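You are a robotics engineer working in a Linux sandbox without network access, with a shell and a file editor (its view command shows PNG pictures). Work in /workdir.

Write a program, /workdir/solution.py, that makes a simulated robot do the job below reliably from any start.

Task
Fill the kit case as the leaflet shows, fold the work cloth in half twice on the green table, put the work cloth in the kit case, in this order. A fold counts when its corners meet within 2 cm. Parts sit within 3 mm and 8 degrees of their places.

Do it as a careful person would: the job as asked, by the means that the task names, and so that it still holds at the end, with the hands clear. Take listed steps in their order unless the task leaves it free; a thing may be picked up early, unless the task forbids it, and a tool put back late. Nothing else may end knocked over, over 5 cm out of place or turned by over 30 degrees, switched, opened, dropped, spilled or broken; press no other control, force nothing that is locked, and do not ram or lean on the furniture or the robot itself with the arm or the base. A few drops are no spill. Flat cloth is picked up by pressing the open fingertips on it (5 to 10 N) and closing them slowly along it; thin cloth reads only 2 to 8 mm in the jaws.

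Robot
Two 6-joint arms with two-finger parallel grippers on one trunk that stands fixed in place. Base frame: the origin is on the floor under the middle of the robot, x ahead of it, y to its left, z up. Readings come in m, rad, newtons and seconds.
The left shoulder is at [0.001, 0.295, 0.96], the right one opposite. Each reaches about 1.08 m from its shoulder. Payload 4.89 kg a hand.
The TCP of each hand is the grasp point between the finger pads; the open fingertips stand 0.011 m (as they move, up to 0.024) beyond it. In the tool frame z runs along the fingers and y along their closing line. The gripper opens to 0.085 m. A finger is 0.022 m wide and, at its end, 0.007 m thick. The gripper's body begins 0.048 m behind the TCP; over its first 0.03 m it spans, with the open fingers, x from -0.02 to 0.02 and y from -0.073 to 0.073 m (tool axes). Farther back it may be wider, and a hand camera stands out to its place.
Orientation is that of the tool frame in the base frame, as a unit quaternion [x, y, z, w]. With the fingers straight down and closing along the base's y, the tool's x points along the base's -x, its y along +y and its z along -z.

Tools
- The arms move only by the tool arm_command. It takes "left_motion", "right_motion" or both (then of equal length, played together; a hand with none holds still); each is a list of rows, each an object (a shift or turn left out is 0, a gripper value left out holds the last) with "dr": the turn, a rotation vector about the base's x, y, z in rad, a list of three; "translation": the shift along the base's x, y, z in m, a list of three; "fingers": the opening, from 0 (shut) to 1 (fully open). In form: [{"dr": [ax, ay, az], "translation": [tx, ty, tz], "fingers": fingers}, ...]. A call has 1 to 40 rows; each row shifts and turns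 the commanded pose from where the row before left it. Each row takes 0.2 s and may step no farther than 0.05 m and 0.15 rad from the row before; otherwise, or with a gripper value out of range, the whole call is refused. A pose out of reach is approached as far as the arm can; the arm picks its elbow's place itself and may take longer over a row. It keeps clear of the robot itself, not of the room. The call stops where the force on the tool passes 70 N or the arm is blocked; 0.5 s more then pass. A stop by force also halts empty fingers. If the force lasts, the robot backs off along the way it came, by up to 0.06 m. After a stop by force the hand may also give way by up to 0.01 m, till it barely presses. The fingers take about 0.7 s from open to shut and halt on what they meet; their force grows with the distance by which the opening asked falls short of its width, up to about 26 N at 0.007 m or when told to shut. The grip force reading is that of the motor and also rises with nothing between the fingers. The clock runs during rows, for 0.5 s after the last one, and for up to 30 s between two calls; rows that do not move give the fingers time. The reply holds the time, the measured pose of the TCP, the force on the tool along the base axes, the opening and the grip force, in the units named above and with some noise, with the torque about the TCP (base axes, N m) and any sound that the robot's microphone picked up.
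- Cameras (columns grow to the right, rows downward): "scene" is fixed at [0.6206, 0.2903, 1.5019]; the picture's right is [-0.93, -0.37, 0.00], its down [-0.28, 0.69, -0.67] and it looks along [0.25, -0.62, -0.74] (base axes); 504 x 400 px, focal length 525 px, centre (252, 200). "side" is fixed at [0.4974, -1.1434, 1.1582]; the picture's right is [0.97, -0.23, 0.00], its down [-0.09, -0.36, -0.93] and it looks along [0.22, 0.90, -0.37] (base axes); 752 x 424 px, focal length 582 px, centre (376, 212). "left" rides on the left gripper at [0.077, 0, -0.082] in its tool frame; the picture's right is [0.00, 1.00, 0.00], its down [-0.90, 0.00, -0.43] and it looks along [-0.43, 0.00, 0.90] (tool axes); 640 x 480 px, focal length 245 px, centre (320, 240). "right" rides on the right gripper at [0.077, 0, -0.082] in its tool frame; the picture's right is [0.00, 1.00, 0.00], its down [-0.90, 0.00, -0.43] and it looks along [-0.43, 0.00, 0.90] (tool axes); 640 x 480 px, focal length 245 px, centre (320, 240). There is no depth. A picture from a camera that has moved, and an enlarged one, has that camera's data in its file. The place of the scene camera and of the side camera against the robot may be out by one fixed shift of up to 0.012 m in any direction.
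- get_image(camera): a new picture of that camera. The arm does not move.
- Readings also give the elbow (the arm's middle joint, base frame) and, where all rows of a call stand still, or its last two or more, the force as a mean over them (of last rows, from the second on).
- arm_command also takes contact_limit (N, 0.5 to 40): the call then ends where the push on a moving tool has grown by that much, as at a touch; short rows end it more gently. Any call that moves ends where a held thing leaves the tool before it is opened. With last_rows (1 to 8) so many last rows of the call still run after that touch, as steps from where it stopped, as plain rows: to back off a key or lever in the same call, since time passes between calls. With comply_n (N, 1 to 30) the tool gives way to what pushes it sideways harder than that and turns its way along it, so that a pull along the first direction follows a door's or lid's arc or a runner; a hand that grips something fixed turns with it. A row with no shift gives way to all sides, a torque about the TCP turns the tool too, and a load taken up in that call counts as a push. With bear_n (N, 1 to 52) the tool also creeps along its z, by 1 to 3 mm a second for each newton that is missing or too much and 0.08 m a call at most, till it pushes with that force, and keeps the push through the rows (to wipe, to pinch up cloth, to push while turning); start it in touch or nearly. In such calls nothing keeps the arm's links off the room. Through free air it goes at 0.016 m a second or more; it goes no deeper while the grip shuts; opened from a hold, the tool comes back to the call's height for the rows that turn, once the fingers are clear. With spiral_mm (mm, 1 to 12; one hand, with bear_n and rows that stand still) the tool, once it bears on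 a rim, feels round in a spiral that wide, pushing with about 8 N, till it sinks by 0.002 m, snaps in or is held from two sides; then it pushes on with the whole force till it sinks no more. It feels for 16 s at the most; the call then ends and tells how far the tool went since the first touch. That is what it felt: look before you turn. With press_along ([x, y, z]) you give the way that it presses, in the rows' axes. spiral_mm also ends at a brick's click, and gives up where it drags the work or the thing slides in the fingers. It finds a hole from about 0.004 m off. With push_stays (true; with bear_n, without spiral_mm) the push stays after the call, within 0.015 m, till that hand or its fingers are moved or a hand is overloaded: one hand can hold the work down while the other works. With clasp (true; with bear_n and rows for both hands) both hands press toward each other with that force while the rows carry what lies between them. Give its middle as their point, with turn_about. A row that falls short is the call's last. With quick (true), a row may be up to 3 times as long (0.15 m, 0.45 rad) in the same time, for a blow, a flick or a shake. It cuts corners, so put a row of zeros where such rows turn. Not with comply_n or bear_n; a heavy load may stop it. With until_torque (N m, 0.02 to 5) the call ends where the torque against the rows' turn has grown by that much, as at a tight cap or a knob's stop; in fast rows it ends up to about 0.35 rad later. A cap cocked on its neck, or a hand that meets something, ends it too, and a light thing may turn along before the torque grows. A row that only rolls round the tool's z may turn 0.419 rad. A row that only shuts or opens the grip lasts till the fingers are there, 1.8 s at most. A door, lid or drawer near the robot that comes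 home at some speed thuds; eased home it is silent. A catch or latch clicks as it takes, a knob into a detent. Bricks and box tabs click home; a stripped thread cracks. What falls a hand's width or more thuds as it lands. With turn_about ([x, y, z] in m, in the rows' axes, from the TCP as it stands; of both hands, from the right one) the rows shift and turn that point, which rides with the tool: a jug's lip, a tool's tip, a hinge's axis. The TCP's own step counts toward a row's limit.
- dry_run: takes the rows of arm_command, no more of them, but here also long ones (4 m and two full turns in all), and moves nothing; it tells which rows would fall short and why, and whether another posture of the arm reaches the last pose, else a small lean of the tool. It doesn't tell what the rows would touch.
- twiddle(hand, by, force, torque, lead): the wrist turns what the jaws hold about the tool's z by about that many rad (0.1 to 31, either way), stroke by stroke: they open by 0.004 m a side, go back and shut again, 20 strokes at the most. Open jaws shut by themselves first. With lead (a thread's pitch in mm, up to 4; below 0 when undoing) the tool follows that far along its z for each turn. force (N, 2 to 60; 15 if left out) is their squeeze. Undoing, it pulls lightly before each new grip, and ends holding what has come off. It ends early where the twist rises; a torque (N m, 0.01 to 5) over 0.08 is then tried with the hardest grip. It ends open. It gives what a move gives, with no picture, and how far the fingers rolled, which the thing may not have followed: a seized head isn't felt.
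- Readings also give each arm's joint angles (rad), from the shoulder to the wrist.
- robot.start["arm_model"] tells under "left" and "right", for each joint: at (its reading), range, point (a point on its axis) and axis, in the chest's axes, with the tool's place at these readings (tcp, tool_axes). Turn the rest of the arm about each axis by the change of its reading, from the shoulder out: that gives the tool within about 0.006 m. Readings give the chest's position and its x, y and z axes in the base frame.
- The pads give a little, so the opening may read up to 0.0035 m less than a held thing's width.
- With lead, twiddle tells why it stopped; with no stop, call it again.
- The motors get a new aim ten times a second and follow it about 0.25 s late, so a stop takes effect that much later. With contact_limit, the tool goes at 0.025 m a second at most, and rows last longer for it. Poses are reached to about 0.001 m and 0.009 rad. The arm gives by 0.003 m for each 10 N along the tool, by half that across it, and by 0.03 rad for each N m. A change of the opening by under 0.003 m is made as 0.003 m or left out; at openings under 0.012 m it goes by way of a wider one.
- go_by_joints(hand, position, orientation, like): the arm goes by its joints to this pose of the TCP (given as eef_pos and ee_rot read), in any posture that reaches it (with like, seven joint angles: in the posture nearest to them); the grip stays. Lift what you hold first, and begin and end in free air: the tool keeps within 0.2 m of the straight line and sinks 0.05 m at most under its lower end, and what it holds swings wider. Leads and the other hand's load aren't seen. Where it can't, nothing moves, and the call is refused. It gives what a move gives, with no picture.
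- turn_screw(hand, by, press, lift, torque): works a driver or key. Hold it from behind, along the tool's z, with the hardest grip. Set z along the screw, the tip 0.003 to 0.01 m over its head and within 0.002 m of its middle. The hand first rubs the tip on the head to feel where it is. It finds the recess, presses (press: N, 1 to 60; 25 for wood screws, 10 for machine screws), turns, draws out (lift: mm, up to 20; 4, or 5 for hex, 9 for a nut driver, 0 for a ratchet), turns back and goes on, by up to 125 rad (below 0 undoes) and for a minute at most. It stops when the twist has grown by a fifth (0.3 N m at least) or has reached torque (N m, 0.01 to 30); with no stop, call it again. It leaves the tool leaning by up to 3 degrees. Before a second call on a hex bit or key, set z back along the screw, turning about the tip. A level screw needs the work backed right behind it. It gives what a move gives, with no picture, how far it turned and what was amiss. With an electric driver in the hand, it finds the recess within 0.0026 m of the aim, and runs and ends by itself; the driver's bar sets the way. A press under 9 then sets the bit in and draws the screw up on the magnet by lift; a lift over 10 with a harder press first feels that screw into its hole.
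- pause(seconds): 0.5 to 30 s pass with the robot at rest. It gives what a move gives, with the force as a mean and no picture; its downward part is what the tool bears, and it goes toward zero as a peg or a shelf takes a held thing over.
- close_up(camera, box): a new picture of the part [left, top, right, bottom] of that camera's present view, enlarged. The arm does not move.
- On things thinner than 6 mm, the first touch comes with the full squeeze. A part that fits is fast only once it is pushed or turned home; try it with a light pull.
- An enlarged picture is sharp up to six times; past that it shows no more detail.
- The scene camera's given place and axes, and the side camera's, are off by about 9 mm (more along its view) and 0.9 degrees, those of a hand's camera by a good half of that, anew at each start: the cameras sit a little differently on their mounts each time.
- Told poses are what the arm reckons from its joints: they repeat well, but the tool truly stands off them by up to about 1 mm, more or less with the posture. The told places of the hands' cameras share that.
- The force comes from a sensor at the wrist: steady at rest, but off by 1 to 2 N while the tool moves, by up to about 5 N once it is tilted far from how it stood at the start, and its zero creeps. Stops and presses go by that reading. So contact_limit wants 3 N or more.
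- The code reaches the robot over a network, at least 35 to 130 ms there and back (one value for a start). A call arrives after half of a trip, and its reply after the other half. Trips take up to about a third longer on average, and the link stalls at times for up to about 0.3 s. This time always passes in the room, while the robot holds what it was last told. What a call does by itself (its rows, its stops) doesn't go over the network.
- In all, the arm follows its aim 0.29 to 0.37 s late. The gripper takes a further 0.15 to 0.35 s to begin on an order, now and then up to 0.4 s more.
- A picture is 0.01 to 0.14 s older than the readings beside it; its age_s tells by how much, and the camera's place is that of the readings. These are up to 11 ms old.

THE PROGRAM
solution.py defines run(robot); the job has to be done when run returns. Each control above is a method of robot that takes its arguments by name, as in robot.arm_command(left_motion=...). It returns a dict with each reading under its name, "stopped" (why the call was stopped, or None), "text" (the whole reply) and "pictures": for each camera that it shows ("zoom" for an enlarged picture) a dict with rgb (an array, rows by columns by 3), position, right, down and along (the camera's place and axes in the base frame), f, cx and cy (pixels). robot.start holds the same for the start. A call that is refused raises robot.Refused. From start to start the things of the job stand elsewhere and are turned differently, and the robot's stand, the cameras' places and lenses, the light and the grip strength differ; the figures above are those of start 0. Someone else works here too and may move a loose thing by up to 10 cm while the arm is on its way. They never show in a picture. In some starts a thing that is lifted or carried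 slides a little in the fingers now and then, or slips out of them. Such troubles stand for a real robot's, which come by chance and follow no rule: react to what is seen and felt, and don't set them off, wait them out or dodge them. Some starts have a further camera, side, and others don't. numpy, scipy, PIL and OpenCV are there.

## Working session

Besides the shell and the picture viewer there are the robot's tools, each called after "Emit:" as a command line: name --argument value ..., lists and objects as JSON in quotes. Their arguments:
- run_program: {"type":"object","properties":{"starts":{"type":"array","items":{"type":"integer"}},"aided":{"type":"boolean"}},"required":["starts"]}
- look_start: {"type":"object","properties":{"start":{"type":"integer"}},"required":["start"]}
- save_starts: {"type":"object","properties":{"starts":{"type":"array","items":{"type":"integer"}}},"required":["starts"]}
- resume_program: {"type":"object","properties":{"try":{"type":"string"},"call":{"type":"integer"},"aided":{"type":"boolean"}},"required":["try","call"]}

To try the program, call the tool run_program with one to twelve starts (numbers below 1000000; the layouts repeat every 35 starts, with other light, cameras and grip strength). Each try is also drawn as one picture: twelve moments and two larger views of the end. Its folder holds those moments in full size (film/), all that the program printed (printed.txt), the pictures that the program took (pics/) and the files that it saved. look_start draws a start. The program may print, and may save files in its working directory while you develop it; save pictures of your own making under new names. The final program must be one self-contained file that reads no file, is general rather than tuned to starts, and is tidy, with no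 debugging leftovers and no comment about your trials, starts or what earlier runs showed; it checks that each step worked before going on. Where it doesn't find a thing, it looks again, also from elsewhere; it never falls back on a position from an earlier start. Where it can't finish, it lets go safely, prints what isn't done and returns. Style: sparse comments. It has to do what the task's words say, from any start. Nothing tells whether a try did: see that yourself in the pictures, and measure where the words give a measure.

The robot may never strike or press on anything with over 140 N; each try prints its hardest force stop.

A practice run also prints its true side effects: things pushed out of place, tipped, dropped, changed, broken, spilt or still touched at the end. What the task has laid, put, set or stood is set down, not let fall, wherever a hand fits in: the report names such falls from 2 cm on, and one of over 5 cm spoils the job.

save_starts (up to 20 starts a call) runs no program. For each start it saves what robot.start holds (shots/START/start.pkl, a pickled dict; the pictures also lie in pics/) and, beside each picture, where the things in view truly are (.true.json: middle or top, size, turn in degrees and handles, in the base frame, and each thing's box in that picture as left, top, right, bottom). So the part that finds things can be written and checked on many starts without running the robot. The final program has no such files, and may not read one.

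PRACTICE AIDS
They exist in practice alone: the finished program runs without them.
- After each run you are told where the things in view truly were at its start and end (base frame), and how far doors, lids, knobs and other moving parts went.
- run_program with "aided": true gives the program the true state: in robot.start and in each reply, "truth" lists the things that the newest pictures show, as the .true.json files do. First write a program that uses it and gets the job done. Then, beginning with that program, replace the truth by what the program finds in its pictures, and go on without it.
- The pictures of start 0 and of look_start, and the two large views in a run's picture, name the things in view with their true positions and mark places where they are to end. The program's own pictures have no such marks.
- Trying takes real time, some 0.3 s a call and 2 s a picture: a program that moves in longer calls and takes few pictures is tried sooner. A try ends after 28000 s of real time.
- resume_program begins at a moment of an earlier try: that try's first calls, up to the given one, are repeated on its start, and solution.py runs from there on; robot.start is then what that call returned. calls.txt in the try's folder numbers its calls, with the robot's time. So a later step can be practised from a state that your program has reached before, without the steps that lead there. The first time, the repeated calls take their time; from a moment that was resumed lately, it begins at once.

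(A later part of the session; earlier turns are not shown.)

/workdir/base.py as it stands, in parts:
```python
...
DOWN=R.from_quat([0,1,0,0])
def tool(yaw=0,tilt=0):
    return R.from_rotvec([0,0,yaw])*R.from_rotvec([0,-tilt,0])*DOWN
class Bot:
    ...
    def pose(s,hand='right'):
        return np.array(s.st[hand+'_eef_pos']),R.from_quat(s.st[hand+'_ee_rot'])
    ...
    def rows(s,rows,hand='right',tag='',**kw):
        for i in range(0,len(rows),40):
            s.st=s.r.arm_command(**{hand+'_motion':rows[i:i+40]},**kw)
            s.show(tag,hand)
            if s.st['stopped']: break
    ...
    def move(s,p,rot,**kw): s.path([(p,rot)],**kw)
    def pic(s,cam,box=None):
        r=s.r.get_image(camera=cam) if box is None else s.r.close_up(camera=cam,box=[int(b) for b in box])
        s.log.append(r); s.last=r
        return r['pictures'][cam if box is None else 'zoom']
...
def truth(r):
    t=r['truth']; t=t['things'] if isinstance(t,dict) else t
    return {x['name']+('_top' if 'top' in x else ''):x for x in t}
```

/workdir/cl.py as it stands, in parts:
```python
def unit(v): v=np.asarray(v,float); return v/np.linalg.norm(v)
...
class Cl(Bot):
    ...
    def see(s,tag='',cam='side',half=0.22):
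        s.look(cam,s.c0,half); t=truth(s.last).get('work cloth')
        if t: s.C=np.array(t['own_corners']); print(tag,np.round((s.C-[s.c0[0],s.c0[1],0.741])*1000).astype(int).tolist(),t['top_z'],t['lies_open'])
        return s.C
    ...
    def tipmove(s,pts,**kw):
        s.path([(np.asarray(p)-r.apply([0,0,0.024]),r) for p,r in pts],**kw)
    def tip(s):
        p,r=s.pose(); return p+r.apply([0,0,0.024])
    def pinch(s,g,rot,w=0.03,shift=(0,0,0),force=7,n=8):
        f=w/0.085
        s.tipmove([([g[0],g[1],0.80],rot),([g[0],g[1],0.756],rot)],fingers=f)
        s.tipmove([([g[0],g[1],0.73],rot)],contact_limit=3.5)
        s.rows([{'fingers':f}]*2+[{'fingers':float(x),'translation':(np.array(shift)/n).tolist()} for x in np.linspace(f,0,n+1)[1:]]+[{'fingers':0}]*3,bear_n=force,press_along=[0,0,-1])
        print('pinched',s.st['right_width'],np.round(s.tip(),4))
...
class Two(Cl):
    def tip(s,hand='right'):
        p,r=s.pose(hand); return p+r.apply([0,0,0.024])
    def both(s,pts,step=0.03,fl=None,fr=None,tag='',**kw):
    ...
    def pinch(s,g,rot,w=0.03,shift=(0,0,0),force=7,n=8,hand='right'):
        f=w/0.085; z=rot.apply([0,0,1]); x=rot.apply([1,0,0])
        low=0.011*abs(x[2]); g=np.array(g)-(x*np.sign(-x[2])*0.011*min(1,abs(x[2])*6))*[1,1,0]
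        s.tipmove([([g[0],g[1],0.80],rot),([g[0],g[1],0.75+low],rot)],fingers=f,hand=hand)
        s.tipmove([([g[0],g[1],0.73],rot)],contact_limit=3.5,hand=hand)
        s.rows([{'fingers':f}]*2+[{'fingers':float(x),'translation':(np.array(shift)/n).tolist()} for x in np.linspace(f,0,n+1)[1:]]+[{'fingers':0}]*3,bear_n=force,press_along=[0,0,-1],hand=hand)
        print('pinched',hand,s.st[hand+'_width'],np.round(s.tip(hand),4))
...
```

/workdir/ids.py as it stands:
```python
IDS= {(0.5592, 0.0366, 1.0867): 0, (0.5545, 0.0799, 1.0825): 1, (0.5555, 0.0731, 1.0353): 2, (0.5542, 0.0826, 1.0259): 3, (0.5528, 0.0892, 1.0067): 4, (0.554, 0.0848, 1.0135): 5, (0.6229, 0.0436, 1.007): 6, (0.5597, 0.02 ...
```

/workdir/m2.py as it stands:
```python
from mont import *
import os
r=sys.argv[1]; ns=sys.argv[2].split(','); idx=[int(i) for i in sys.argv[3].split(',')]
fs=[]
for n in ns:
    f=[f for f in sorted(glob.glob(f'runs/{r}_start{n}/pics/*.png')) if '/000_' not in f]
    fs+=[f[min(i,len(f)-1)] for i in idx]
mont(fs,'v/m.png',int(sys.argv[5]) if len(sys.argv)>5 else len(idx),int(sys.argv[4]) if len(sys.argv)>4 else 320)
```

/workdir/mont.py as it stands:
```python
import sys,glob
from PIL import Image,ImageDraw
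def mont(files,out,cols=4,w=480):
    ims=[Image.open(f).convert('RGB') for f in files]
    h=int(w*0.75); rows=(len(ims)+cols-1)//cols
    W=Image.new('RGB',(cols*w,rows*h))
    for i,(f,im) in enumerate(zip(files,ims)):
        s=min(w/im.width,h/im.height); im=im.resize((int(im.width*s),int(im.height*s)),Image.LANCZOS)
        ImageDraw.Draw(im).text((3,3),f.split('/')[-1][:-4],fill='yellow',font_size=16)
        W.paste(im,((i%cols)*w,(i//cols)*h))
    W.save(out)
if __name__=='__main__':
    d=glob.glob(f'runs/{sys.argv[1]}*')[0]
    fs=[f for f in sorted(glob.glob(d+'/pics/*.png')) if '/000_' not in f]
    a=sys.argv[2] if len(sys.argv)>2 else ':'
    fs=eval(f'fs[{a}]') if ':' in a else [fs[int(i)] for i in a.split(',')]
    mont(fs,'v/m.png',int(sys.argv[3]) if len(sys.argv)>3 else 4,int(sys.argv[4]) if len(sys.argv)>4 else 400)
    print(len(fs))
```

Emit:
run_program --starts '[4,0,3,7]' --aided true

```text
start 4: the program ran to its end; ended at 48 s after 22 calls; force stops 0; side effects: none; picture: runs/014_start4/film.png
truly, at the start (base frame, m): kit case middle [0.748, -0.143, 0.755], turned -92.0 degrees; amber bead tube middle [0.801, 0.017, 0.772], turned -90.0 degrees; rose kit spool middle [0.737, 0.017, 0.766], turned -90.0 degrees; mint kit spool middle [0.801, 0.083, 0.766], turned -90.0 degrees; blue bead tube middle [0.737, 0.083, 0.772], turned -90.0 degrees; clasp tin middle [0.665, 0.018, 0.759], turned -90.0 degrees; needle case middle [0.859, 0.017, 0.77], turned -90.0 degrees; glue stick middle [0.859, 0.083, 0.775], turned -90.0 degrees; wax block middle [0.665, 0.085, 0.76], turned 0.0 degrees; work cloth middle [0.775, -0.455, 0.741], its own corners [[0.651, -0.31, 0.741], [0.631, -0.569, 0.741], [0.892, -0.593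, 0.741], [0.913, -0.334, 0.741]], 100% lying open; green table top [0.9, 0.005, 0.74], turned -90.0 degrees; kit case top [0.812, -0.145, 0.746], turned -92.0 degrees; goods tray middle [0.755, 0.05, 0.746], turned -90.0 degrees; calculator middle [0.45, -0.73, 0.81], turned 174.0 degrees; teal t-shirt middle [0.757, 0.367, 0.762], its own corners (two of the hem, then the upper outer ends) [[0.706, 0.36, 0.745], [0.725, 0.369, 0.742], [0.795, 0.31, 0.741], [0.673, 0.445, 0.741]], the middle of its top edge [0.805, 0.411, 0.742], 23% lying open
truly, at the end (base frame, m): kit case middle [0.748, -0.143, 0.755], turned -92.0 degrees; amber bead tube middle [0.801, 0.017, 0.772], turned -90.0 degrees; rose kit spool middle [0.737, 0.017, 0.766], turned -90.0 degrees; mint kit spool middle [0.801, 0.083, 0.766], turned -90.0 degrees; blue bead tube middle [0.737, 0.083, 0.772], turned -90.0 degrees; clasp tin middle [0.665, 0.018, 0.759], turned -90.0 degrees; needle case middle [0.859, 0.017, 0.77], turned -90.0 degrees; glue stick middle [0.859, 0.083, 0.775], turned -90.0 degrees; wax block middle [0.665, 0.085, 0.76], turned 0.0 degrees; work cloth middle [0.67, -0.399, 0.742], its own corners [[0.736, -0.267, 0.741], [0.73, -0.527, 0.741], [0.733, -0.527, 0.743], [0.732, -0.268, 0.743]], 53% lying open; green table top [0.9, 0.005, 0.74], turned -90.0 degrees; kit case top [0.812, -0.145, 0.746], turned -92.0 degrees; calculator middle [0.45, -0.73, 0.81], turned 174.0 degrees; teal t-shirt middle [0.757, 0.367, 0.762], its own corners (two of the hem, then the upper outer ends) [[0.706, 0.36, 0.745], [0.725, 0.369, 0.742], [0.795, 0.31, 0.741], [0.673, 0.445, 0.741]], the middle of its top edge [0.805, 0.411, 0.742], 23% lying open; goods tray middle [0.755, 0.05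, 0.746], turned -90.0 degrees
dragged [[-130, 130, 0], [-130, -131, 0], [132, -135, 0], [133, 125, 0]] 0.744 1.0
reach 0.7766548080147067
over [ 0.702 -0.289  0.841] [ 0.702 -0.499  0.861] 0.0423 0.0423
0.002 0.002 [-0.9, 0.2, 6.5] [-1.3, 1.0, 7.9]
pr [[-119, 127, 0], [-115, -133, 0], [119, -134, 0], [117, 126, 0]] 0.754 0.94
hang [ 0.76  -0.308  0.871] [ 0.759 -0.496  0.868] 0.002 0.002
hang [[50, 129, 4], [54, -130, 8], [76, -130, 13], [76, 128, 18]] 0.877 0.12
touch [ 0.7   -0.308  0.825] [ 0.7   -0.496  0.82 ] 0.002 0.002
touch [[57, 130, 0], [65, -129, 0], [69, -129, 2], [59, 129, 1]] 0.83 0.31
down [ 0.62  -0.309  0.768] [ 0.619 -0.496  0.763] 0.002 0.002
down [[36, 127, 0], [30, -133, 0], [32, -133, 2], [31, 126, 2]] 0.772 0.5
rel [[36, 127, 0], [30, -133, 0], [33, -133, 2], [32, 126, 2]] 0.753 0.53

start 0: the program ran to its end; ended at 45 s after 22 calls; force stops 0; side effects: none; picture: runs/014_start0/film.png
truly, at the start (base frame, m): kit case middle [0.79, -0.303, 0.755], turned -85.0 degrees; amber bead tube middle [0.814, -0.135, 0.772], turned -90.0 degrees; rose kit spool middle [0.75, -0.135, 0.766], turned -90.0 degrees; mint kit spool middle [0.815, -0.069, 0.766], turned -90.0 degrees; blue bead tube middle [0.751, -0.069, 0.772], turned -90.0 degrees; clasp tin middle [0.678, -0.133, 0.759], turned -90.0 degrees; needle case middle [0.872, -0.135, 0.77], turned -90.0 degrees; glue stick middle [0.873, -0.069, 0.775], turned -90.0 degrees; wax block middle [0.679, -0.066, 0.76], turned 0.0 degrees; work cloth middle [0.831, -0.6, 0.741], its own corners [[0.685, -0.477, 0.741], [0.706, -0.736, 0.741], [0.968, -0.719, 0.741], [0.947, -0.46, 0.741]], 100% lying open; green table top [0.9, -0.145, 0.74], turned -90.0 degrees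; kit case top [0.854, -0.297, 0.746], turned -85.0 degrees; teal t-shirt middle [0.757, 0.217, 0.762], its own corners (two of the hem, then the upper outer ends) [[0.706, 0.21, 0.745], [0.725, 0.219, 0.742], [0.795, 0.16, 0.741], [0.673, 0.295, 0.741]], the middle of its top edge [0.805, 0.261, 0.742], 23% lying open; goods tray middle [0.769, -0.102, 0.746], turned -90.0 degrees
truly, at the end (base frame, m): kit case middle [0.79, -0.303, 0.755], turned -85.0 degrees; amber bead tube middle [0.814, -0.135, 0.772], turned -90.0 degrees; rose kit spool middle [0.75, -0.135, 0.766], turned -90.0 degrees; mint kit spool middle [0.815, -0.069, 0.766], turned -90.0 degrees; blue bead tube middle [0.751, -0.069, 0.772], turned -90.0 degrees; clasp tin middle [0.678, -0.133, 0.759], turned -90.0 degrees; needle case middle [0.872, -0.135, 0.77], turned -90.0 degrees; glue stick middle [0.873, -0.069, 0.775], turned -90.0 degrees; wax block middle [0.679, -0.066, 0.76], turned 0.0 degrees; work cloth middle [0.622, -0.571, 0.742], its own corners [[0.691, -0.439, 0.741], [0.683, -0.699, 0.741], [0.682, -0.699, 0.743], [0.679, -0.44, 0.743]], 52% lying open; green table top [0.9, -0.145, 0.74], turned -90.0 degrees; kit case top [0.854, -0.297, 0.746], turned -85.0 degrees; calculator middle [0.45, -0.88, 0.81], turned 174.0 degrees; teal t-shirt middle [0.757, 0.217, 0.762], its own corners (two of the hem, then the upper outer ends) [[0.706, 0.21, 0.745], [0.725, 0.219, 0.742], [0.795, 0.16, 0.741], [0.673, 0.295, 0.741]], the middle of its top edge [0.805, 0.261, 0.742], 23% lying open
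dragged [[-59, 132, -71], [-65, -128, -73], [131, -133, 0], [132, 127, 0]] 0.745 0.81
reach 0.810608609650432
over [ 0.622 -0.459  0.841] [ 0.621 -0.67   0.86 ] 0.0432 0.0428
0.002 0.0025 [-1.4, 0.8, 6.3] [0.2, 1.1, 6.7]
pr [[-61, 130, -58], [-66, -130, -57], [117, -134, 0], [118, 127, 0]] 0.754 0.75
hang [ 0.704 -0.476  0.88 ] [ 0.71  -0.667  0.868] 0.0008 0.002
hang [[94, 134, 12], [89, -125, 8], [99, -125, 12], [127, 123, 31]] 0.882 0.11
touch [ 0.65  -0.477  0.83 ] [ 0.65  -0.667  0.821] 0.0008 0.002
touch [[92, 131, 0], [92, -126, 0], [94, -126, 2], [83, 129, 2]] 0.833 0.28
down [ 0.57  -0.477  0.771] [ 0.57  -0.668  0.763] 0.0008 0.002
down [[72, 128, 0], [63, -132, 0], [61, -132, 2], [59, 127, 2]] 0.785 0.49
rel [[71, 128, 0], [63, -132, 0], [62, -132, 2], [59, 127, 2]] 0.756 0.52

start 3: the program ran to its end; ended at 37 s after 22 calls; force stops 0; side effects: none; picture: runs/014_start3/film.png
truly, at the start (base frame, m): kit case middle [0.789, -0.151, 0.755], turned -95.0 degrees; amber bead tube middle [0.804, 0.019, 0.772], turned -90.0 degrees; rose kit spool middle [0.74, 0.019, 0.766], turned -90.0 degrees; mint kit spool middle [0.804, 0.085, 0.766], turned -90.0 degrees; blue bead tube middle [0.74, 0.085, 0.772], turned -90.0 degrees; clasp tin middle [0.668, 0.021, 0.759], turned -90.0 degrees; needle case middle [0.862, 0.019, 0.77], turned -90.0 degrees; glue stick middle [0.862, 0.085, 0.775], turned -90.0 degrees; wax block middle [0.668, 0.088, 0.76], turned 0.0 degrees; work cloth middle [0.748, -0.417, 0.741], its own corners [[0.607, -0.289, 0.741], [0.619, -0.549, 0.741], [0.881, -0.54, 0.741], [0.869, -0.28, 0.741]], 100% lying open; green table top [0.9, 0.005, 0.74], turned -90.0 degrees; kit case top [0.853, -0.157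, 0.746], turned -95.0 degrees; goods tray middle [0.758, 0.052, 0.746], turned -90.0 degrees; calculator middle [0.45, -0.73, 0.81], turned 174.0 degrees; rubber stamp middle [0.48, -0.85, 0.839], turned -172.0 degrees; teal t-shirt middle [0.758, 0.367, 0.762], its own corners (two of the hem, then the upper outer ends) [[0.706, 0.36, 0.745], [0.725, 0.368, 0.742], [0.795, 0.309, 0.741], [0.673, 0.445, 0.741]], the middle of its top edge [0.805, 0.411, 0.742], 23% lying open
truly, at the end (base frame, m): kit case middle [0.789, -0.151, 0.755], turned -95.0 degrees; amber bead tube middle [0.804, 0.019, 0.772], turned -90.0 degrees; rose kit spool middle [0.74, 0.019, 0.766], turned -90.0 degrees; mint kit spool middle [0.804, 0.085, 0.766], turned -90.0 degrees; blue bead tube middle [0.74, 0.085, 0.772], turned -90.0 degrees; clasp tin middle [0.668, 0.021, 0.759], turned -90.0 degrees; needle case middle [0.862, 0.019, 0.77], turned -90.0 degrees; glue stick middle [0.862, 0.085, 0.775], turned -90.0 degrees; wax block middle [0.668, 0.088, 0.76], turned 0.0 degrees; work cloth middle [0.672, -0.407, 0.744], its own corners [[0.735, -0.271, 0.741], [0.733, -0.519, 0.741], [0.731, -0.539, 0.741], [0.736, -0.281, 0.743]], 51% lying open; green table top [0.9, 0.005, 0.74], turned -90.0 degrees; kit case top [0.853, -0.157, 0.746], turned -95.0 degrees; teal t-shirt middle [0.758, 0.367, 0.762], its own corners (two of the hem, then the upper outer ends) [[0.706, 0.36, 0.745], [0.725, 0.368, 0.742], [0.795, 0.309, 0.741], [0.673, 0.445, 0.741]], the middle of its top edge [0.805, 0.411, 0.742], 23% lying open; goods tray middle [0.758, 0.052, 0.746], turned -90.0 degrees
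dragged [[-129, 130, 0], [-129, -130, 0], [133, -134, 0], [134, 126, 0]] 0.744 1.0
reach 0.7767114059367268
over [ 0.704 -0.287  0.842] [ 0.703 -0.518  0.861] 0.0429 0.0424
0.0029 0.0029 [2.1, -0.8, 0.8] [0.4, 0.3, 1.1]
pr [[-118, 129, 0], [-118, -131, 0], [123, -132, 0], [117, 128, 0]] 0.753 0.95
hang [ 0.76  -0.307  0.876] [ 0.76  -0.515  0.871] 0.0029 0.0029
hang [[51, 136, 10], [37, -122, 5], [44, -131, 18], [63, 126, 16]] 0.881 0.13
touch [ 0.7   -0.308  0.823] [ 0.7   -0.515  0.82 ] 0.0029 0.0029
touch [[52, 129, 0], [40, -110, 4], [44, -137, 0], [59, 118, 1]] 0.829 0.28
down [ 0.62  -0.308  0.767] [ 0.621 -0.516  0.764] 0.0029 0.0029
down [[35, 132, 0], [33, -115, 0], [31, -136, 0], [36, 123, 2]] 0.773 0.51
rel [[35, 133, 0], [33, -115, 0], [31, -135, 0], [36, 123, 2]] 0.763 0.51

start 7: the program ran to its end; ended at 42 s after 22 calls; force stops 0; side effects: none; picture: runs/014_start7/film.png
truly, at the start (base frame, m): kit case middle [0.765, -0.241, 0.755], turned -90.0 degrees; amber bead tube middle [0.801, -0.083, 0.772], turned -90.0 degrees; rose kit spool middle [0.737, -0.083, 0.766], turned -90.0 degrees; mint kit spool middle [0.801, -0.017, 0.766], turned -90.0 degrees; blue bead tube middle [0.737, -0.017, 0.772], turned -90.0 degrees; clasp tin middle [0.665, -0.082, 0.759], turned -90.0 degrees; needle case middle [0.859, -0.083, 0.77], turned -90.0 degrees; glue stick middle [0.859, -0.017, 0.775], turned -90.0 degrees; wax block middle [0.665, -0.015, 0.76], turned 0.0 degrees; work cloth middle [0.761, -0.551, 0.741], its own corners [[0.627, -0.415, 0.741], [0.624, -0.675, 0.741], [0.887, -0.682, 0.741], [0.89, -0.421, 0.741]], 100% lying open; green table top [0.9, -0.095, 0.74], turned -90.0 degrees; kit case top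 [0.829, -0.241, 0.746], turned -90.0 degrees; goods tray middle [0.755, -0.05, 0.746], turned -90.0 degrees; teal t-shirt middle [0.757, 0.267, 0.762], its own corners (two of the hem, then the upper outer ends) [[0.706, 0.26, 0.745], [0.725, 0.268, 0.742], [0.795, 0.209, 0.741], [0.673, 0.345, 0.741]], the middle of its top edge [0.805, 0.311, 0.742], 23% lying open
truly, at the end (base frame, m): kit case middle [0.765, -0.241, 0.755], turned -90.0 degrees; amber bead tube middle [0.801, -0.083, 0.772], turned -90.0 degrees; rose kit spool middle [0.737, -0.083, 0.766], turned -90.0 degrees; mint kit spool middle [0.801, -0.017, 0.766], turned -90.0 degrees; blue bead tube middle [0.737, -0.017, 0.772], turned -90.0 degrees; clasp tin middle [0.665, -0.082, 0.759], turned -90.0 degrees; needle case middle [0.859, -0.083, 0.77], turned -90.0 degrees; glue stick middle [0.859, -0.017, 0.775], turned -90.0 degrees; wax block middle [0.665, -0.015, 0.76], turned 0.0 degrees; work cloth middle [0.652, -0.495, 0.742], its own corners [[0.718, -0.363, 0.741], [0.71, -0.623, 0.741], [0.714, -0.625, 0.743], [0.715, -0.364, 0.743]], 55% lying open; green table top [0.9, -0.095, 0.74], turned -90.0 degrees; kit case top [0.829, -0.241, 0.746], turned -90.0 degrees; calculator middle [0.45, -0.83, 0.81], turned 174.0 degrees; teal t-shirt middle [0.757, 0.267, 0.762], its own corners (two of the hem, then the upper outer ends) [[0.706, 0.26, 0.745], [0.725, 0.268, 0.742], [0.795, 0.209, 0.741], [0.673, 0.345, 0.741]], the middle of its top edge [0.805, 0.311, 0.742], 23% lying open
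dragged [[-116, 131, -25], [-112, -130, -29], [132, -135, 0], [134, 126, 0]] 0.743 0.99
reach 0.7912661901413318
over [ 0.664 -0.379  0.841] [ 0.662 -0.6    0.862] 0.0422 0.0422
0.002 0.002 [2.1, 1.0, 6.4] [-1.7, 1.0, 8.7]
pr [[-112, 132, -3], [-114, -128, -6], [118, -136, 0], [119, 125, 0]] 0.754 0.93
hang [ 0.739 -0.398  0.871] [ 0.739 -0.598  0.868] 0.002 0.002
hang [[68, 130, 5], [74, -130, 8], [95, -131, 13], [93, 127, 18]] 0.877 0.15
touch [ 0.68  -0.398  0.826] [ 0.68 -0.6   0.82] 0.002 0.002
touch [[80, 130, 0], [81, -129, 0], [91, -132, 1], [87, 128, 0]] 0.831 0.33
down [ 0.6   -0.398  0.767] [ 0.6   -0.598  0.764] 0.002 0.002
down [[57, 128, 0], [50, -132, 0], [54, -134, 2], [53, 127, 2]] 0.772 0.51
rel [[58, 128, 0], [50, -132, 0], [54, -134, 2], [55, 127, 2]] 0.753 0.55
```

```bash
cd /workdir && python3 m2.py 014 4,0,3 1,2,4,7 400 4; sed -n 8,14p runs/014_start3/calls.txt | cut -c1-300;  sed -n 8,14p runs/014_start4/calls.txt | cut -c1-300
```

```text
8 14.7 s arm_command
9 16.1 s arm_command
10 20.0 s arm_command
11 20.1 s close_up
12 22.5 s arm_command
13 22.6 s close_up
14 24.9 s arm_command
8 17.2 s arm_command
9 18.7 s arm_command
10 29.3 s arm_command
11 29.4 s close_up
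12 32.2 s arm_command
13 32.3 s close_up
14 34.5 s arm_command
```

View /workdir/v/m.png

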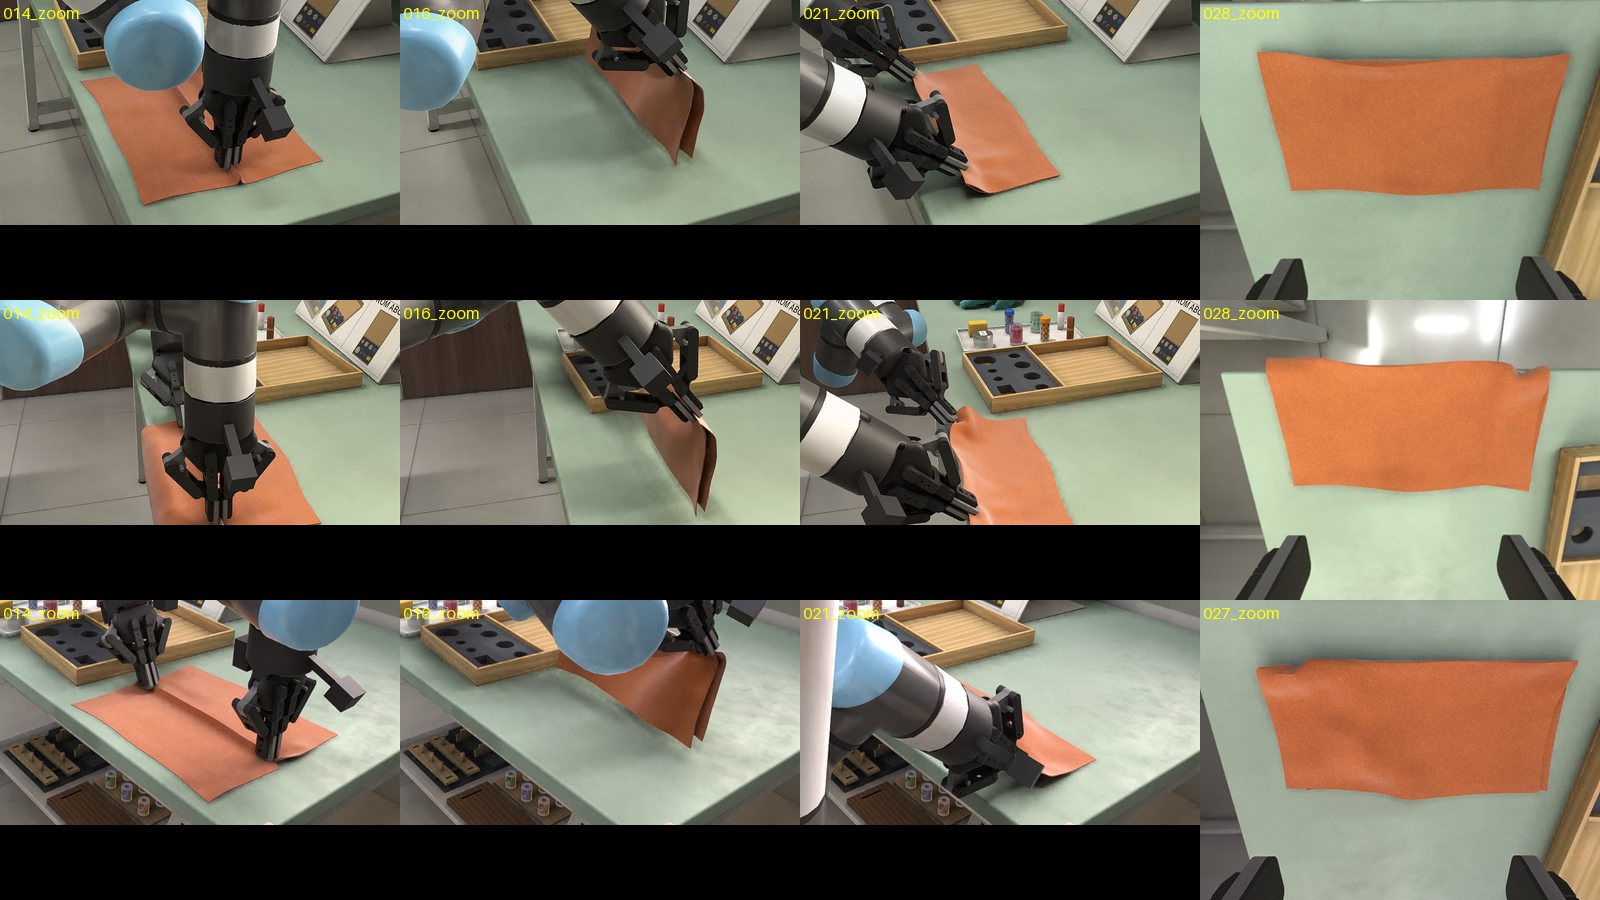

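```bash
cd /workdir && cat > e11.py <<'E'
Z=0.741
class Res(Two):
    def __init__(s,robot):
        Bot.__init__(s,robot); s.cams={}; s.n=-1; s.pic('side'); s.T=truth(s.last); s.pic('scene'); s.T.update(truth(s.last)); s.c0=np.array(s.T['work cloth']['centre']); s.see('start')
def side(th,yaw=0): return R.from_rotvec([0,0,yaw])*R.from_rotvec([np.radians(th),0,0])*DOWN
def lay(b,end,yaw,floor,dz=0.022,th=50,extra=0.03):
    # ridge ends at `end`, travelling along -v
    v=np.array([-np.sin(yaw),np.cos(yaw),0]); e=np.array([end[0],end[1],floor])
    def go(pts,**kw): b.tipmove([(e+v*d+[0,0,z],side(t,yaw)) for d,z,t in pts],**kw)
    go([(0.11+extra,0.17,20)],step=0.025); go([(0.11+extra,0.13,40)],step=0.012); b.see('hang')
    go([(0.10+extra,0.105,40),(0.08,0.08,45),(0.03,0.045,th),(0,dz,th)],step=0.012); b.see('down')
    n=side(th,yaw).apply([0,1,0])
    b.rows([{'fingers':0.1*(i+1),'translation':(n*0.003).tolist()} for i in range(4)]+[{'fingers':0.4}]*2)
    go([(-0.025,dz+0.03,th),(-0.025,0.15,10)],step=0.015); b.see('rel')
def run(robot):
    b=Res(robot)
    C=b.C.copy(); A=(C[0]+C[3])/2; B=(C[1]+C[2])/2; v=unit((A-B)*[1,1,0]); u=np.array([v[1],-v[0],0]); yaw=np.arctan2(u[1],u[0])
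    g=(A+B)/2-u*0.06
    b.pinch(g,tool(yaw),0.045); b.see('pinch')
    p=b.tip()
    b.tipmove([(p+[0,0,0.15],tool(yaw))],step=0.015); b.see('up')
    end=np.array([0.72,p[1]-0.07]); b.c0=np.array([0.72,p[1],Z])
    lay(b,end,0,Z)
    b.move([0.76,p[1],0.9],DOWN,fingers=1); b.pic('right',[170,100,470,325]); t=truth(b.last)['work cloth']; print(t['corners'])
    K=np.array(t['corners']); K=K[np.argsort(K[:,1])[:2]]; K=K[np.argsort(K[:,0])]; u=unit((K[1]-K[0])*[1,1,0]); v=np.array([-u[1],u[0],0]); yaw=np.arctan2(u[1],u[0])
    w=0.04; g=K.mean(0)+v*(w/2-0.005)
    b.pinch(g,tool(yaw),w); b.see('pinch'); p=b.tip()
    b.tipmove([(p+v*0.0+[0,0,0.06],tool(yaw)),(p+v*0.06+[0,0,0.13],tool(yaw)),(p+v*0.06+[0,0,0.2],tool(yaw))],step=0.015); b.see('up')
    k=b.T['kit case_top']; yaw=np.radians(k['yaw']+90); b.c0=np.array(k['top']); v=np.array([-np.sin(yaw),np.cos(yaw),0])
    b.tipmove([(b.c0+v*0.06+[0,0,0.2],side(10,yaw))],step=0.025)
    lay(b,b.c0-v*0.06,yaw,0.747,dz=0.03,th=45,extra=0.015)
    b.move([b.c0[0],b.c0[1],0.92],DOWN,fingers=1); b.pic('right',[170,100,470,325]); b.see('end')
E
cat base.py ids.py cl.py e11.py > solution.py
```

```text
(no output)
```

Emit:
resume_program --try "014_start4" --call 22 --aided true

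```text
start 4: the program ran to its end; ended at 108 s after 38 calls; force stops 0; side effects: none; picture: runs/015_start4/film.png
truly, at the start (base frame, m): kit case middle [0.748, -0.143, 0.755], turned -92.0 degrees; amber bead tube middle [0.801, 0.017, 0.772], turned -90.0 degrees; rose kit spool middle [0.737, 0.017, 0.766], turned -90.0 degrees; mint kit spool middle [0.801, 0.083, 0.766], turned -90.0 degrees; blue bead tube middle [0.737, 0.083, 0.772], turned -90.0 degrees; clasp tin middle [0.665, 0.018, 0.759], turned -90.0 degrees; needle case middle [0.859, 0.017, 0.77], turned -90.0 degrees; glue stick middle [0.859, 0.083, 0.775], turned -90.0 degrees; wax block middle [0.665, 0.085, 0.76], turned 0.0 degrees; work cloth middle [0.775, -0.455, 0.741], its own corners [[0.651, -0.31, 0.741], [0.631, -0.569, 0.741], [0.892, -0.593, 0.741], [0.913, -0.334, 0.741]], 100% lying open; green table top [0.9, 0.005, 0.74], turned -90.0 degrees; kit case top [0.812, -0.145, 0.746], turned -92.0 degrees; goods tray middle [0.755, 0.05, 0.746], turned -90.0 degrees; calculator middle [0.45, -0.73, 0.81], turned 174.0 degrees; teal t-shirt middle [0.757, 0.367, 0.762], its own corners (two of the hem, then the upper outer ends) [[0.706, 0.36, 0.745], [0.725, 0.369, 0.742], [0.795, 0.31, 0.741], [0.673, 0.445, 0.741]], the middle of its top edge [0.805, 0.411, 0.742], 23% lying open
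truly, at the end (base frame, m): kit case middle [0.748, -0.143, 0.755], turned -92.0 degrees; amber bead tube middle [0.801, 0.017, 0.772], turned -90.0 degrees; rose kit spool middle [0.737, 0.017, 0.766], turned -90.0 degrees; mint kit spool middle [0.801, 0.083, 0.766], turned -90.0 degrees; blue bead tube middle [0.737, 0.083, 0.772], turned -90.0 degrees; clasp tin middle [0.665, 0.018, 0.759], turned -90.0 degrees; needle case middle [0.859, 0.017, 0.77], turned -90.0 degrees; glue stick middle [0.859, 0.083, 0.775], turned -90.0 degrees; wax block middle [0.665, 0.085, 0.76], turned 0.0 degrees; work cloth middle [0.807, -0.161, 0.757], its own corners [[0.86, -0.089, 0.751], [0.869, -0.098, 0.748], [0.872, -0.107, 0.747], [0.863, -0.117, 0.75]], 25% lying open; green table top [0.9, 0.005, 0.74], turned -90.0 degrees; kit case top [0.812, -0.145, 0.746], turned -92.0 degrees; kit leaflet middle [1.064, -0.139, 0.873], turned -94.0 degrees; goods tray middle [0.755, 0.05, 0.746], turned -90.0 degrees; teal t-shirt middle [0.757, 0.367, 0.762], its own corners (two of the hem, then the upper outer ends) [[0.706, 0.36, 0.745], [0.725, 0.369, 0.742], [0.795, 0.31, 0.741], [0.673, 0.445, 0.741]], the middle of its top edge [0.805, 0.411, 0.742], 23% lying open
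start [[66, 132, 0], [60, -128, 0], [63, -128, 2], [62, 131, 2]] 0.753 0.53
pinched right 0.0032 [ 0.6738 -0.3971  0.7419]
pinch [[66, 115, 0], [64, -109, 0], [66, -106, 1], [62, 110, 2]] 0.776 0.44
up [[52, 30, 29], [57, 14, 31], [71, 17, 48], [44, 34, 41]] 0.91 0.09
hang [[50, 87, 11], [52, 78, 10], [60, 53, 23], [46, 88, 24]] 0.887 0.11
down [[51, 47, 2], [52, 42, 0], [70, 19, 0], [51, 35, 4]] 0.778 0.26
rel [[51, 47, 2], [52, 42, 0], [70, 19, 0], [51, 36, 4]] 0.766 0.28
[[0.663, -0.485, 0.748], [0.784, -0.495, 0.744], [0.771, -0.35, 0.743], [0.646, -0.369, 0.762]]
pinched right 0.0044 [ 0.7255 -0.476   0.7434]
pinch [[53, 35, 2], [54, 30, 0], [71, 8, 0], [51, 17, 5]] 0.774 0.26
up [[58, -11, 77], [59, -19, 79], [59, -31, 83], [56, -9, 104]] 0.961 0.09
hang [[43, 85, 27], [38, 77, 22], [21, 62, 16], [31, 81, 42]] 0.892 0.14
down [[47, 55, 10], [56, 47, 7], [59, 38, 6], [50, 27, 9]] 0.791 0.25
rel [[48, 56, 10], [57, 47, 7], [60, 38, 6], [51, 28, 9]] 0.786 0.25
end [[48, 56, 10], [57, 47, 7], [60, 38, 6], [51, 28, 9]] 0.786 0.25
```

```bash
cd /workdir && python3 mont.py 015 -14: 4 400
```

```text
14
```

View /workdir/v/m.png

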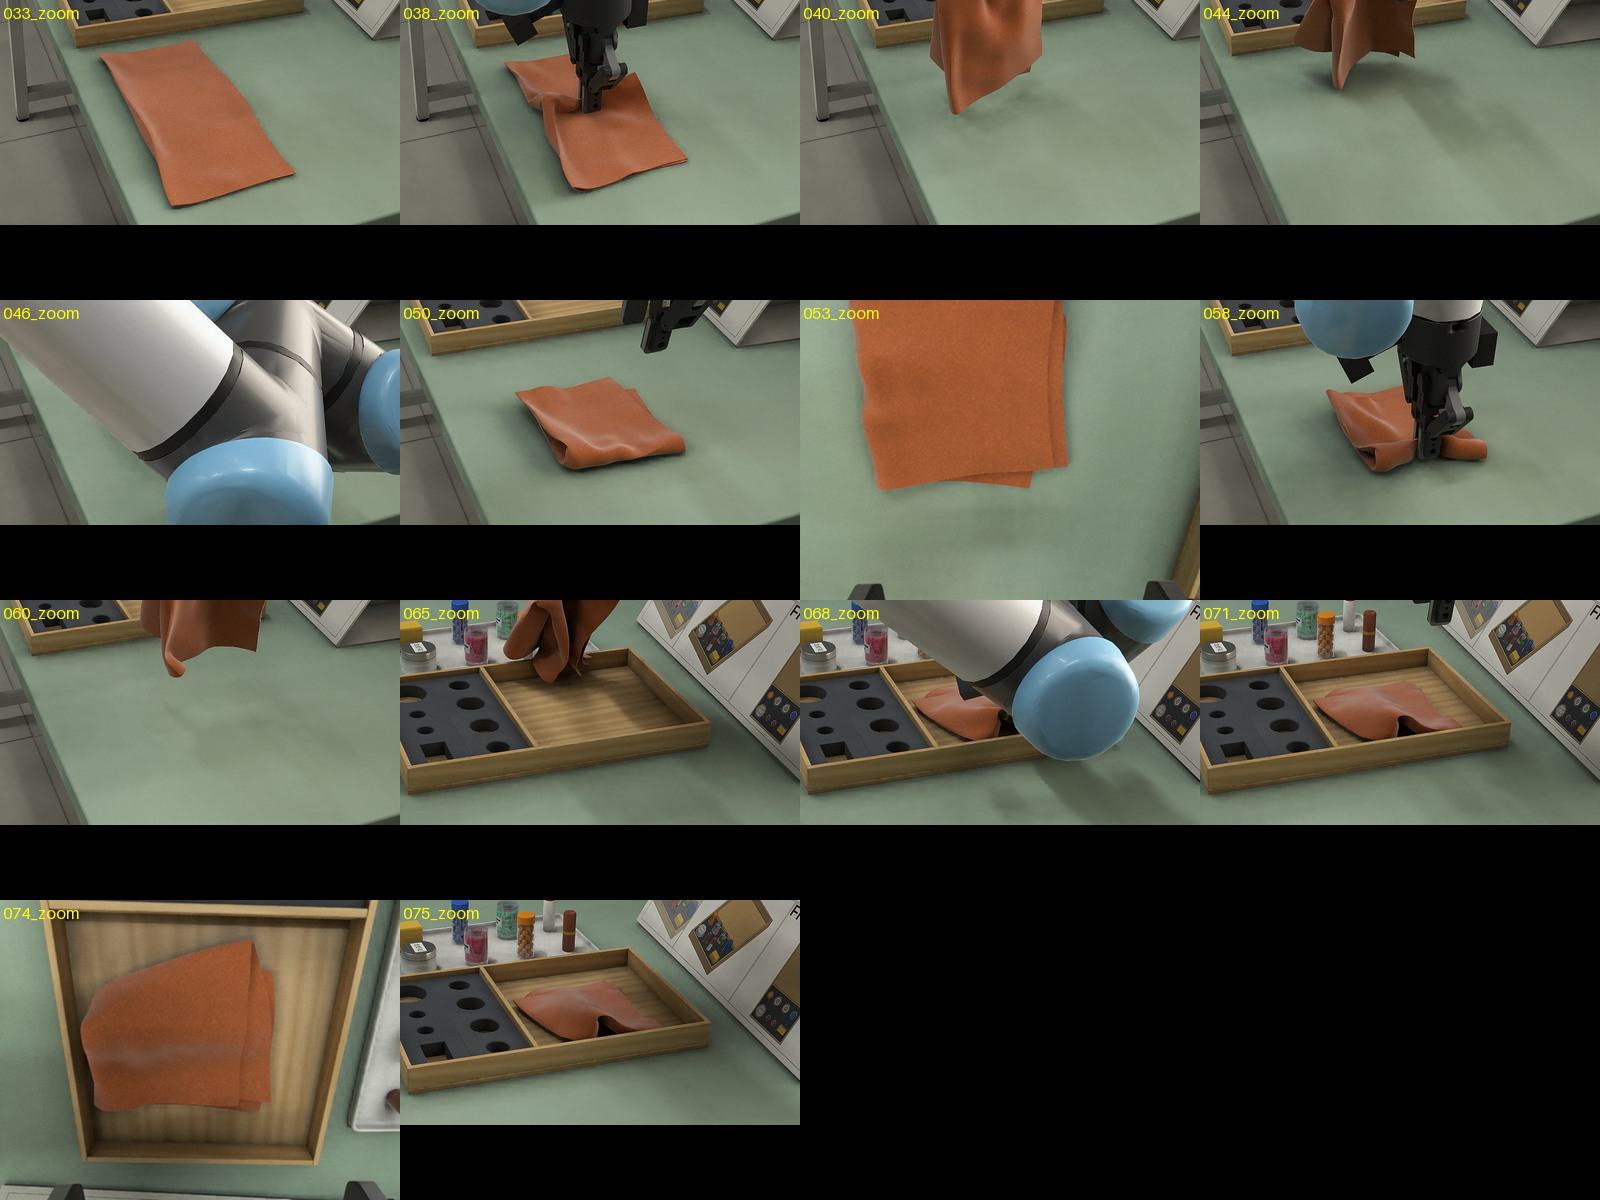

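```bash
cd /workdir && cat > f0.py <<'E'
Z=0.741
def Rz(a): return R.from_rotvec([0,0,a])
def ori(t,th,yaw=0): return Rz(yaw)*R.from_rotvec([0,-np.radians(th),0])*tool(np.pi/2,-np.radians(t))
def side(th,yaw=0): return Rz(yaw)*R.from_rotvec([np.radians(th),0,0])*DOWN
class Res(Two):
    def __init__(s,robot):
        Bot.__init__(s,robot); s.cams={}; s.n=-1; s.pic('side'); s.T=truth(s.last); s.pic('scene'); s.T.update(truth(s.last)); s.c0=np.array(s.T['work cloth']['centre']); s.see('start')
def slide(b,g,yaw,way):
    b.tipmove([([g[0],g[1],0.80],tool(yaw)),([g[0],g[1],0.745],tool(yaw))],fingers=1)
    b.tipmove([([g[0],g[1],0.72],tool(yaw))],contact_limit=3.5)
    rows=[{'fingers':1}]*2
    for g2,yaw2 in way:
        d=(np.array(g2)-g)*[1,1,0]; n=int(np.ceil(max(np.linalg.norm(d)/0.015,abs(yaw2-yaw)/0.08,1)))
        rows+=[{'translation':(d/n).tolist(),'dr':[0,0,(yaw2-yaw)/n]}]*n; g,yaw=np.array(g2),yaw2
    b.rows(rows,bear_n=4)
    p,r=b.pose(); b.move(p+[0,0,0.06],r)
def limits(T):
    edge=T['green table_top']['top'][0]-0.33
    k=T['kit case']; a=np.radians(k['yaw']+90); ky=min((Rz(a).apply([x,-0.1,0])+k['centre'])[1] for x in(-0.16,0.04))
    return edge,ky
def twofold(b,gl,gr,t,tr,w,xs,force=8,the=50,dz=0.022):
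    robot=b.r
    if b.pose('left')[0][1]>0:
        b.both([(([0.45,0.0,1.0],ori(t/2,0,-np.pi/2)),(gr+[0,-0.05,0.15],ori(tr/2,0,-0.7))),((gl+[-0.05,0.05,0.2],ori(t,0,-0.5)),(gr+[0,-0.03,0.12],ori(tr,0)))],fl=0.5,fr=0.5)
    f=w/0.085; ll=0.011*np.sin(np.radians(t)); lr=0.011*np.sin(np.radians(-tr)); gl=gl-[0,0.011*np.cos(np.radians(t)),0]
    if tr: gr=gr+[0,0.011*np.cos(np.radians(tr)),0]
    b.both([((gl+[0,0.01,0.08],ori(t,0)),(gr+[0,0,0.08],ori(tr,0))),((gl+[0,0,0.012+ll],ori(t,0)),(gr+[0,0,0.012+lr],ori(tr,0)))],fl=f,fr=f,tag='over'); print(gl,gr)
    b.tipmove([(gl-[0,0,0.01],ori(t,0))],contact_limit=3.5,hand='left'); b.tipmove([(gr-[0,0,0.01],ori(tr,0))],contact_limit=3.5)
    rows=[{'fingers':f}]*3+[{'fingers':float(x)} for x in np.linspace(f,0,9)[1:]]+[{'fingers':0}]*4
    b.st=robot.arm_command(left_motion=rows,right_motion=rows,bear_n=force,press_along=[0,0,-1]); print(b.st['left_width'],b.st['right_width'],b.st['left_contact_force'],b.st['right_contact_force'])
    b.see('pr',half=0.25)
    L0,R0=b.tip('left'),b.tip()
    def go(pts,**kw):
        b.both([((np.array([x,L0[1],z+L0[2]]),ori(t,th)),(np.array([x,R0[1]+0.001,z+R0[2]]),ori(tr,th))) for x,z,th in pts],**kw)
    x0=R0[0]
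    go([(x0,0.06,10),(xs-0.01,0.14,35),(xs,0.13,40)],step=0.02); b.see('hang',half=0.25)
    go([(xs-0.01,0.105,40),(xs-0.06,0.08,45),(xs-0.11,0.045,the),(xs-0.14,dz,the)],step=0.012,tag='down'); b.see('down',half=0.25)
    n=R.from_rotvec([0,-np.radians(the),0]).apply([1,0,0])
    f=[{'fingers':0.1*(i+1),'translation':(n*0.003).tolist()} for i in range(4)]+[{'fingers':0.4}]*2
    b.st=robot.arm_command(left_motion=f,right_motion=f)
    go([(xs-0.17,0.05,the),(xs-0.17,0.15,30)],step=0.015); b.see('rel',half=0.25)
    ym=(L0[1]+R0[1])/2
    b.both([(([0.5,-0.1,1.0],ori(t/2,0,-0.5)),([xs-0.07,R0[1],0.9],ori(0,0,-0.7))),(([0.45,0.2,1.0],DOWN),([xs-0.07,ym,0.9],DOWN))],fr=1,fl=1); b.pic('right',[140,80,500,350])
def lay(b,end,yaw,floor,dz=0.022,th=50,extra=0.03):
    v=np.array([-np.sin(yaw),np.cos(yaw),0]); e=np.array([end[0],end[1],floor])
    def go(pts,**kw): b.tipmove([(e+v*d+[0,0,z],side(t,yaw)) for d,z,t in pts],**kw)
    go([(0.11+extra,0.17,20)],step=0.025); go([(0.11+extra,0.13,40)],step=0.012); b.see('hang')
    go([(0.10+extra,0.105,40),(0.08,0.08,45),(0.03,0.045,th),(0,dz,th)],step=0.012); b.see('down')
    n=side(th,yaw).apply([0,1,0])
    b.rows([{'fingers':0.1*(i+1),'translation':(n*0.003).tolist()} for i in range(4)]+[{'fingers':0.4}]*2)
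    go([(-0.025,dz+0.03,th),(-0.025,0.15,10)],step=0.015); b.see('rel')
E
cat > e12.py <<'E'
def run(robot):
    b=Res(robot); edge,ky=limits(b.T); sg=SG
    C=b.C.copy(); A=(C[0]+C[3])/2; B=(C[1]+C[2])/2; v=unit((A-B)*[1,1,0]); u=np.array([v[1],-v[0],0]); yaw=np.arctan2(u[1],u[0])
    g=(A+B)/2-u*0.065; mid=np.array([edge+0.14,ky-0.17,Z]); end=np.array([edge+0.13,ky-0.085,Z])
    slide(b,g,yaw,[(mid,yaw),(mid,sg*np.pi/2),(end,sg*np.pi/2)]); b.c0=end
    b.move([0.68,end[1]-0.1,0.9],DOWN)
    C=b.see('slid'); m=C.mean(0); v=unit(np.cross([0,0,1],C[0]+C[3]-C[1]-C[2])*[1,1,0]); v*=np.sign(v[1])
    gl,gr=(m-v*0.025,m-v*0.105) if sg>0 else (m+v*0.105,m+v*0.025)
    gl[2]=gr[2]=Z
    twofold(b,gl,gr,25,-15,0.036,edge+0.19,force=9)
E
(cat base.py ids.py cl.py f0.py; echo SG=-1; cat e12.py) > solution.py
```

```text
(no output)
```

Emit:
resume_program --try "014_start4" --call 22 --aided true

```text
start 4: the program ran to its end; ended at 100 s after 25 calls; force stops 0; side effects: none; picture: runs/016_start4/film.png
truly, at the start (base frame, m): kit case middle [0.748, -0.143, 0.755], turned -92.0 degrees; amber bead tube middle [0.801, 0.017, 0.772], turned -90.0 degrees; rose kit spool middle [0.737, 0.017, 0.766], turned -90.0 degrees; mint kit spool middle [0.801, 0.083, 0.766], turned -90.0 degrees; blue bead tube middle [0.737, 0.083, 0.772], turned -90.0 degrees; clasp tin middle [0.665, 0.018, 0.759], turned -90.0 degrees; needle case middle [0.859, 0.017, 0.77], turned -90.0 degrees; glue stick middle [0.859, 0.083, 0.775], turned -90.0 degrees; wax block middle [0.665, 0.085, 0.76], turned 0.0 degrees; work cloth middle [0.775, -0.455, 0.741], its own corners [[0.651, -0.31, 0.741], [0.631, -0.569, 0.741], [0.892, -0.593, 0.741], [0.913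, -0.334, 0.741]], 100% lying open; green table top [0.9, 0.005, 0.74], turned -90.0 degrees; kit case top [0.812, -0.145, 0.746], turned -92.0 degrees; goods tray middle [0.755, 0.05, 0.746], turned -90.0 degrees; calculator middle [0.45, -0.73, 0.81], turned 174.0 degrees; teal t-shirt middle [0.757, 0.367, 0.762], its own corners (two of the hem, then the upper outer ends) [[0.706, 0.36, 0.745], [0.725, 0.369, 0.742], [0.795, 0.31, 0.741], [0.673, 0.445, 0.741]], the middle of its top edge [0.805, 0.411, 0.742], 23% lying open
truly, at the end (base frame, m): kit case middle [0.748, -0.143, 0.755], turned -92.0 degrees; amber bead tube middle [0.801, 0.017, 0.772], turned -90.0 degrees; rose kit spool middle [0.737, 0.017, 0.766], turned -90.0 degrees; mint kit spool middle [0.801, 0.083, 0.766], turned -90.0 degrees; blue bead tube middle [0.737, 0.083, 0.772], turned -90.0 degrees; clasp tin middle [0.665, 0.018, 0.759], turned -90.0 degrees; needle case middle [0.859, 0.017, 0.77], turned -90.0 degrees; glue stick middle [0.859, 0.083, 0.775], turned -90.0 degrees; wax block middle [0.665, 0.085, 0.76], turned 0.0 degrees; work cloth middle [0.665, -0.332, 0.746], its own corners [[0.736, -0.393, 0.741], [0.73, -0.394, 0.741], [0.714, -0.403, 0.741], [0.725, -0.388, 0.746]], 28% lying open; green table top [0.9, 0.005, 0.74], turned -90.0 degrees; kit case top [0.812, -0.145, 0.746], turned -92.0 degrees; kit leaflet middle [1.064, -0.139, 0.873], turned -94.0 degrees; goods tray middle [0.755, 0.05, 0.746], turned -90.0 degrees; teal t-shirt middle [0.757, 0.367, 0.762], its own corners (two of the hem, then the upper outer ends) [[0.706, 0.36, 0.745], [0.725, 0.369, 0.742], [0.795, 0.31, 0.741], [0.673, 0.445, 0.741]], the middle of its top edge [0.805, 0.411,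 0.742], 23% lying open
start [[66, 132, 0], [60, -128, 0], [63, -128, 2], [62, 131, 2]] 0.753 0.53
slid [[132, -67, 0], [-128, -67, 0], [-128, -69, 2], [130, -64, 2]] 0.754 0.54
over [ 0.701 -0.301  0.758] [ 0.702 -0.361  0.756] 0.036 0.036
[ 0.70048653 -0.30072428  0.741     ] [ 0.7012587  -0.36012598  0.741     ]
0.0048 0.008 [-0.7, -0.9, 9.2] [-0.2, 0.8, 8.7]
pr [[119, -65, 0], [-114, -63, 0], [-113, -65, 2], [114, -59, 2]] 0.764 0.45
hang [[66, -54, 9], [59, -61, 8], [47, -65, 16], [83, -51, 25]] 0.885 0.1
down [ 0.621 -0.302  0.768] [ 0.619 -0.36   0.766] 0.0024 0.0036
down [[37, -64, 0], [30, -65, 0], [14, -74, 0], [25, -59, 5]] 0.779 0.25
rel [[36, -64, 0], [30, -65, 0], [14, -74, 0], [25, -59, 5]] 0.768 0.28
```

```bash
cd /workdir && python3 mont.py 016 -6: 3 480
```

```text
6
```

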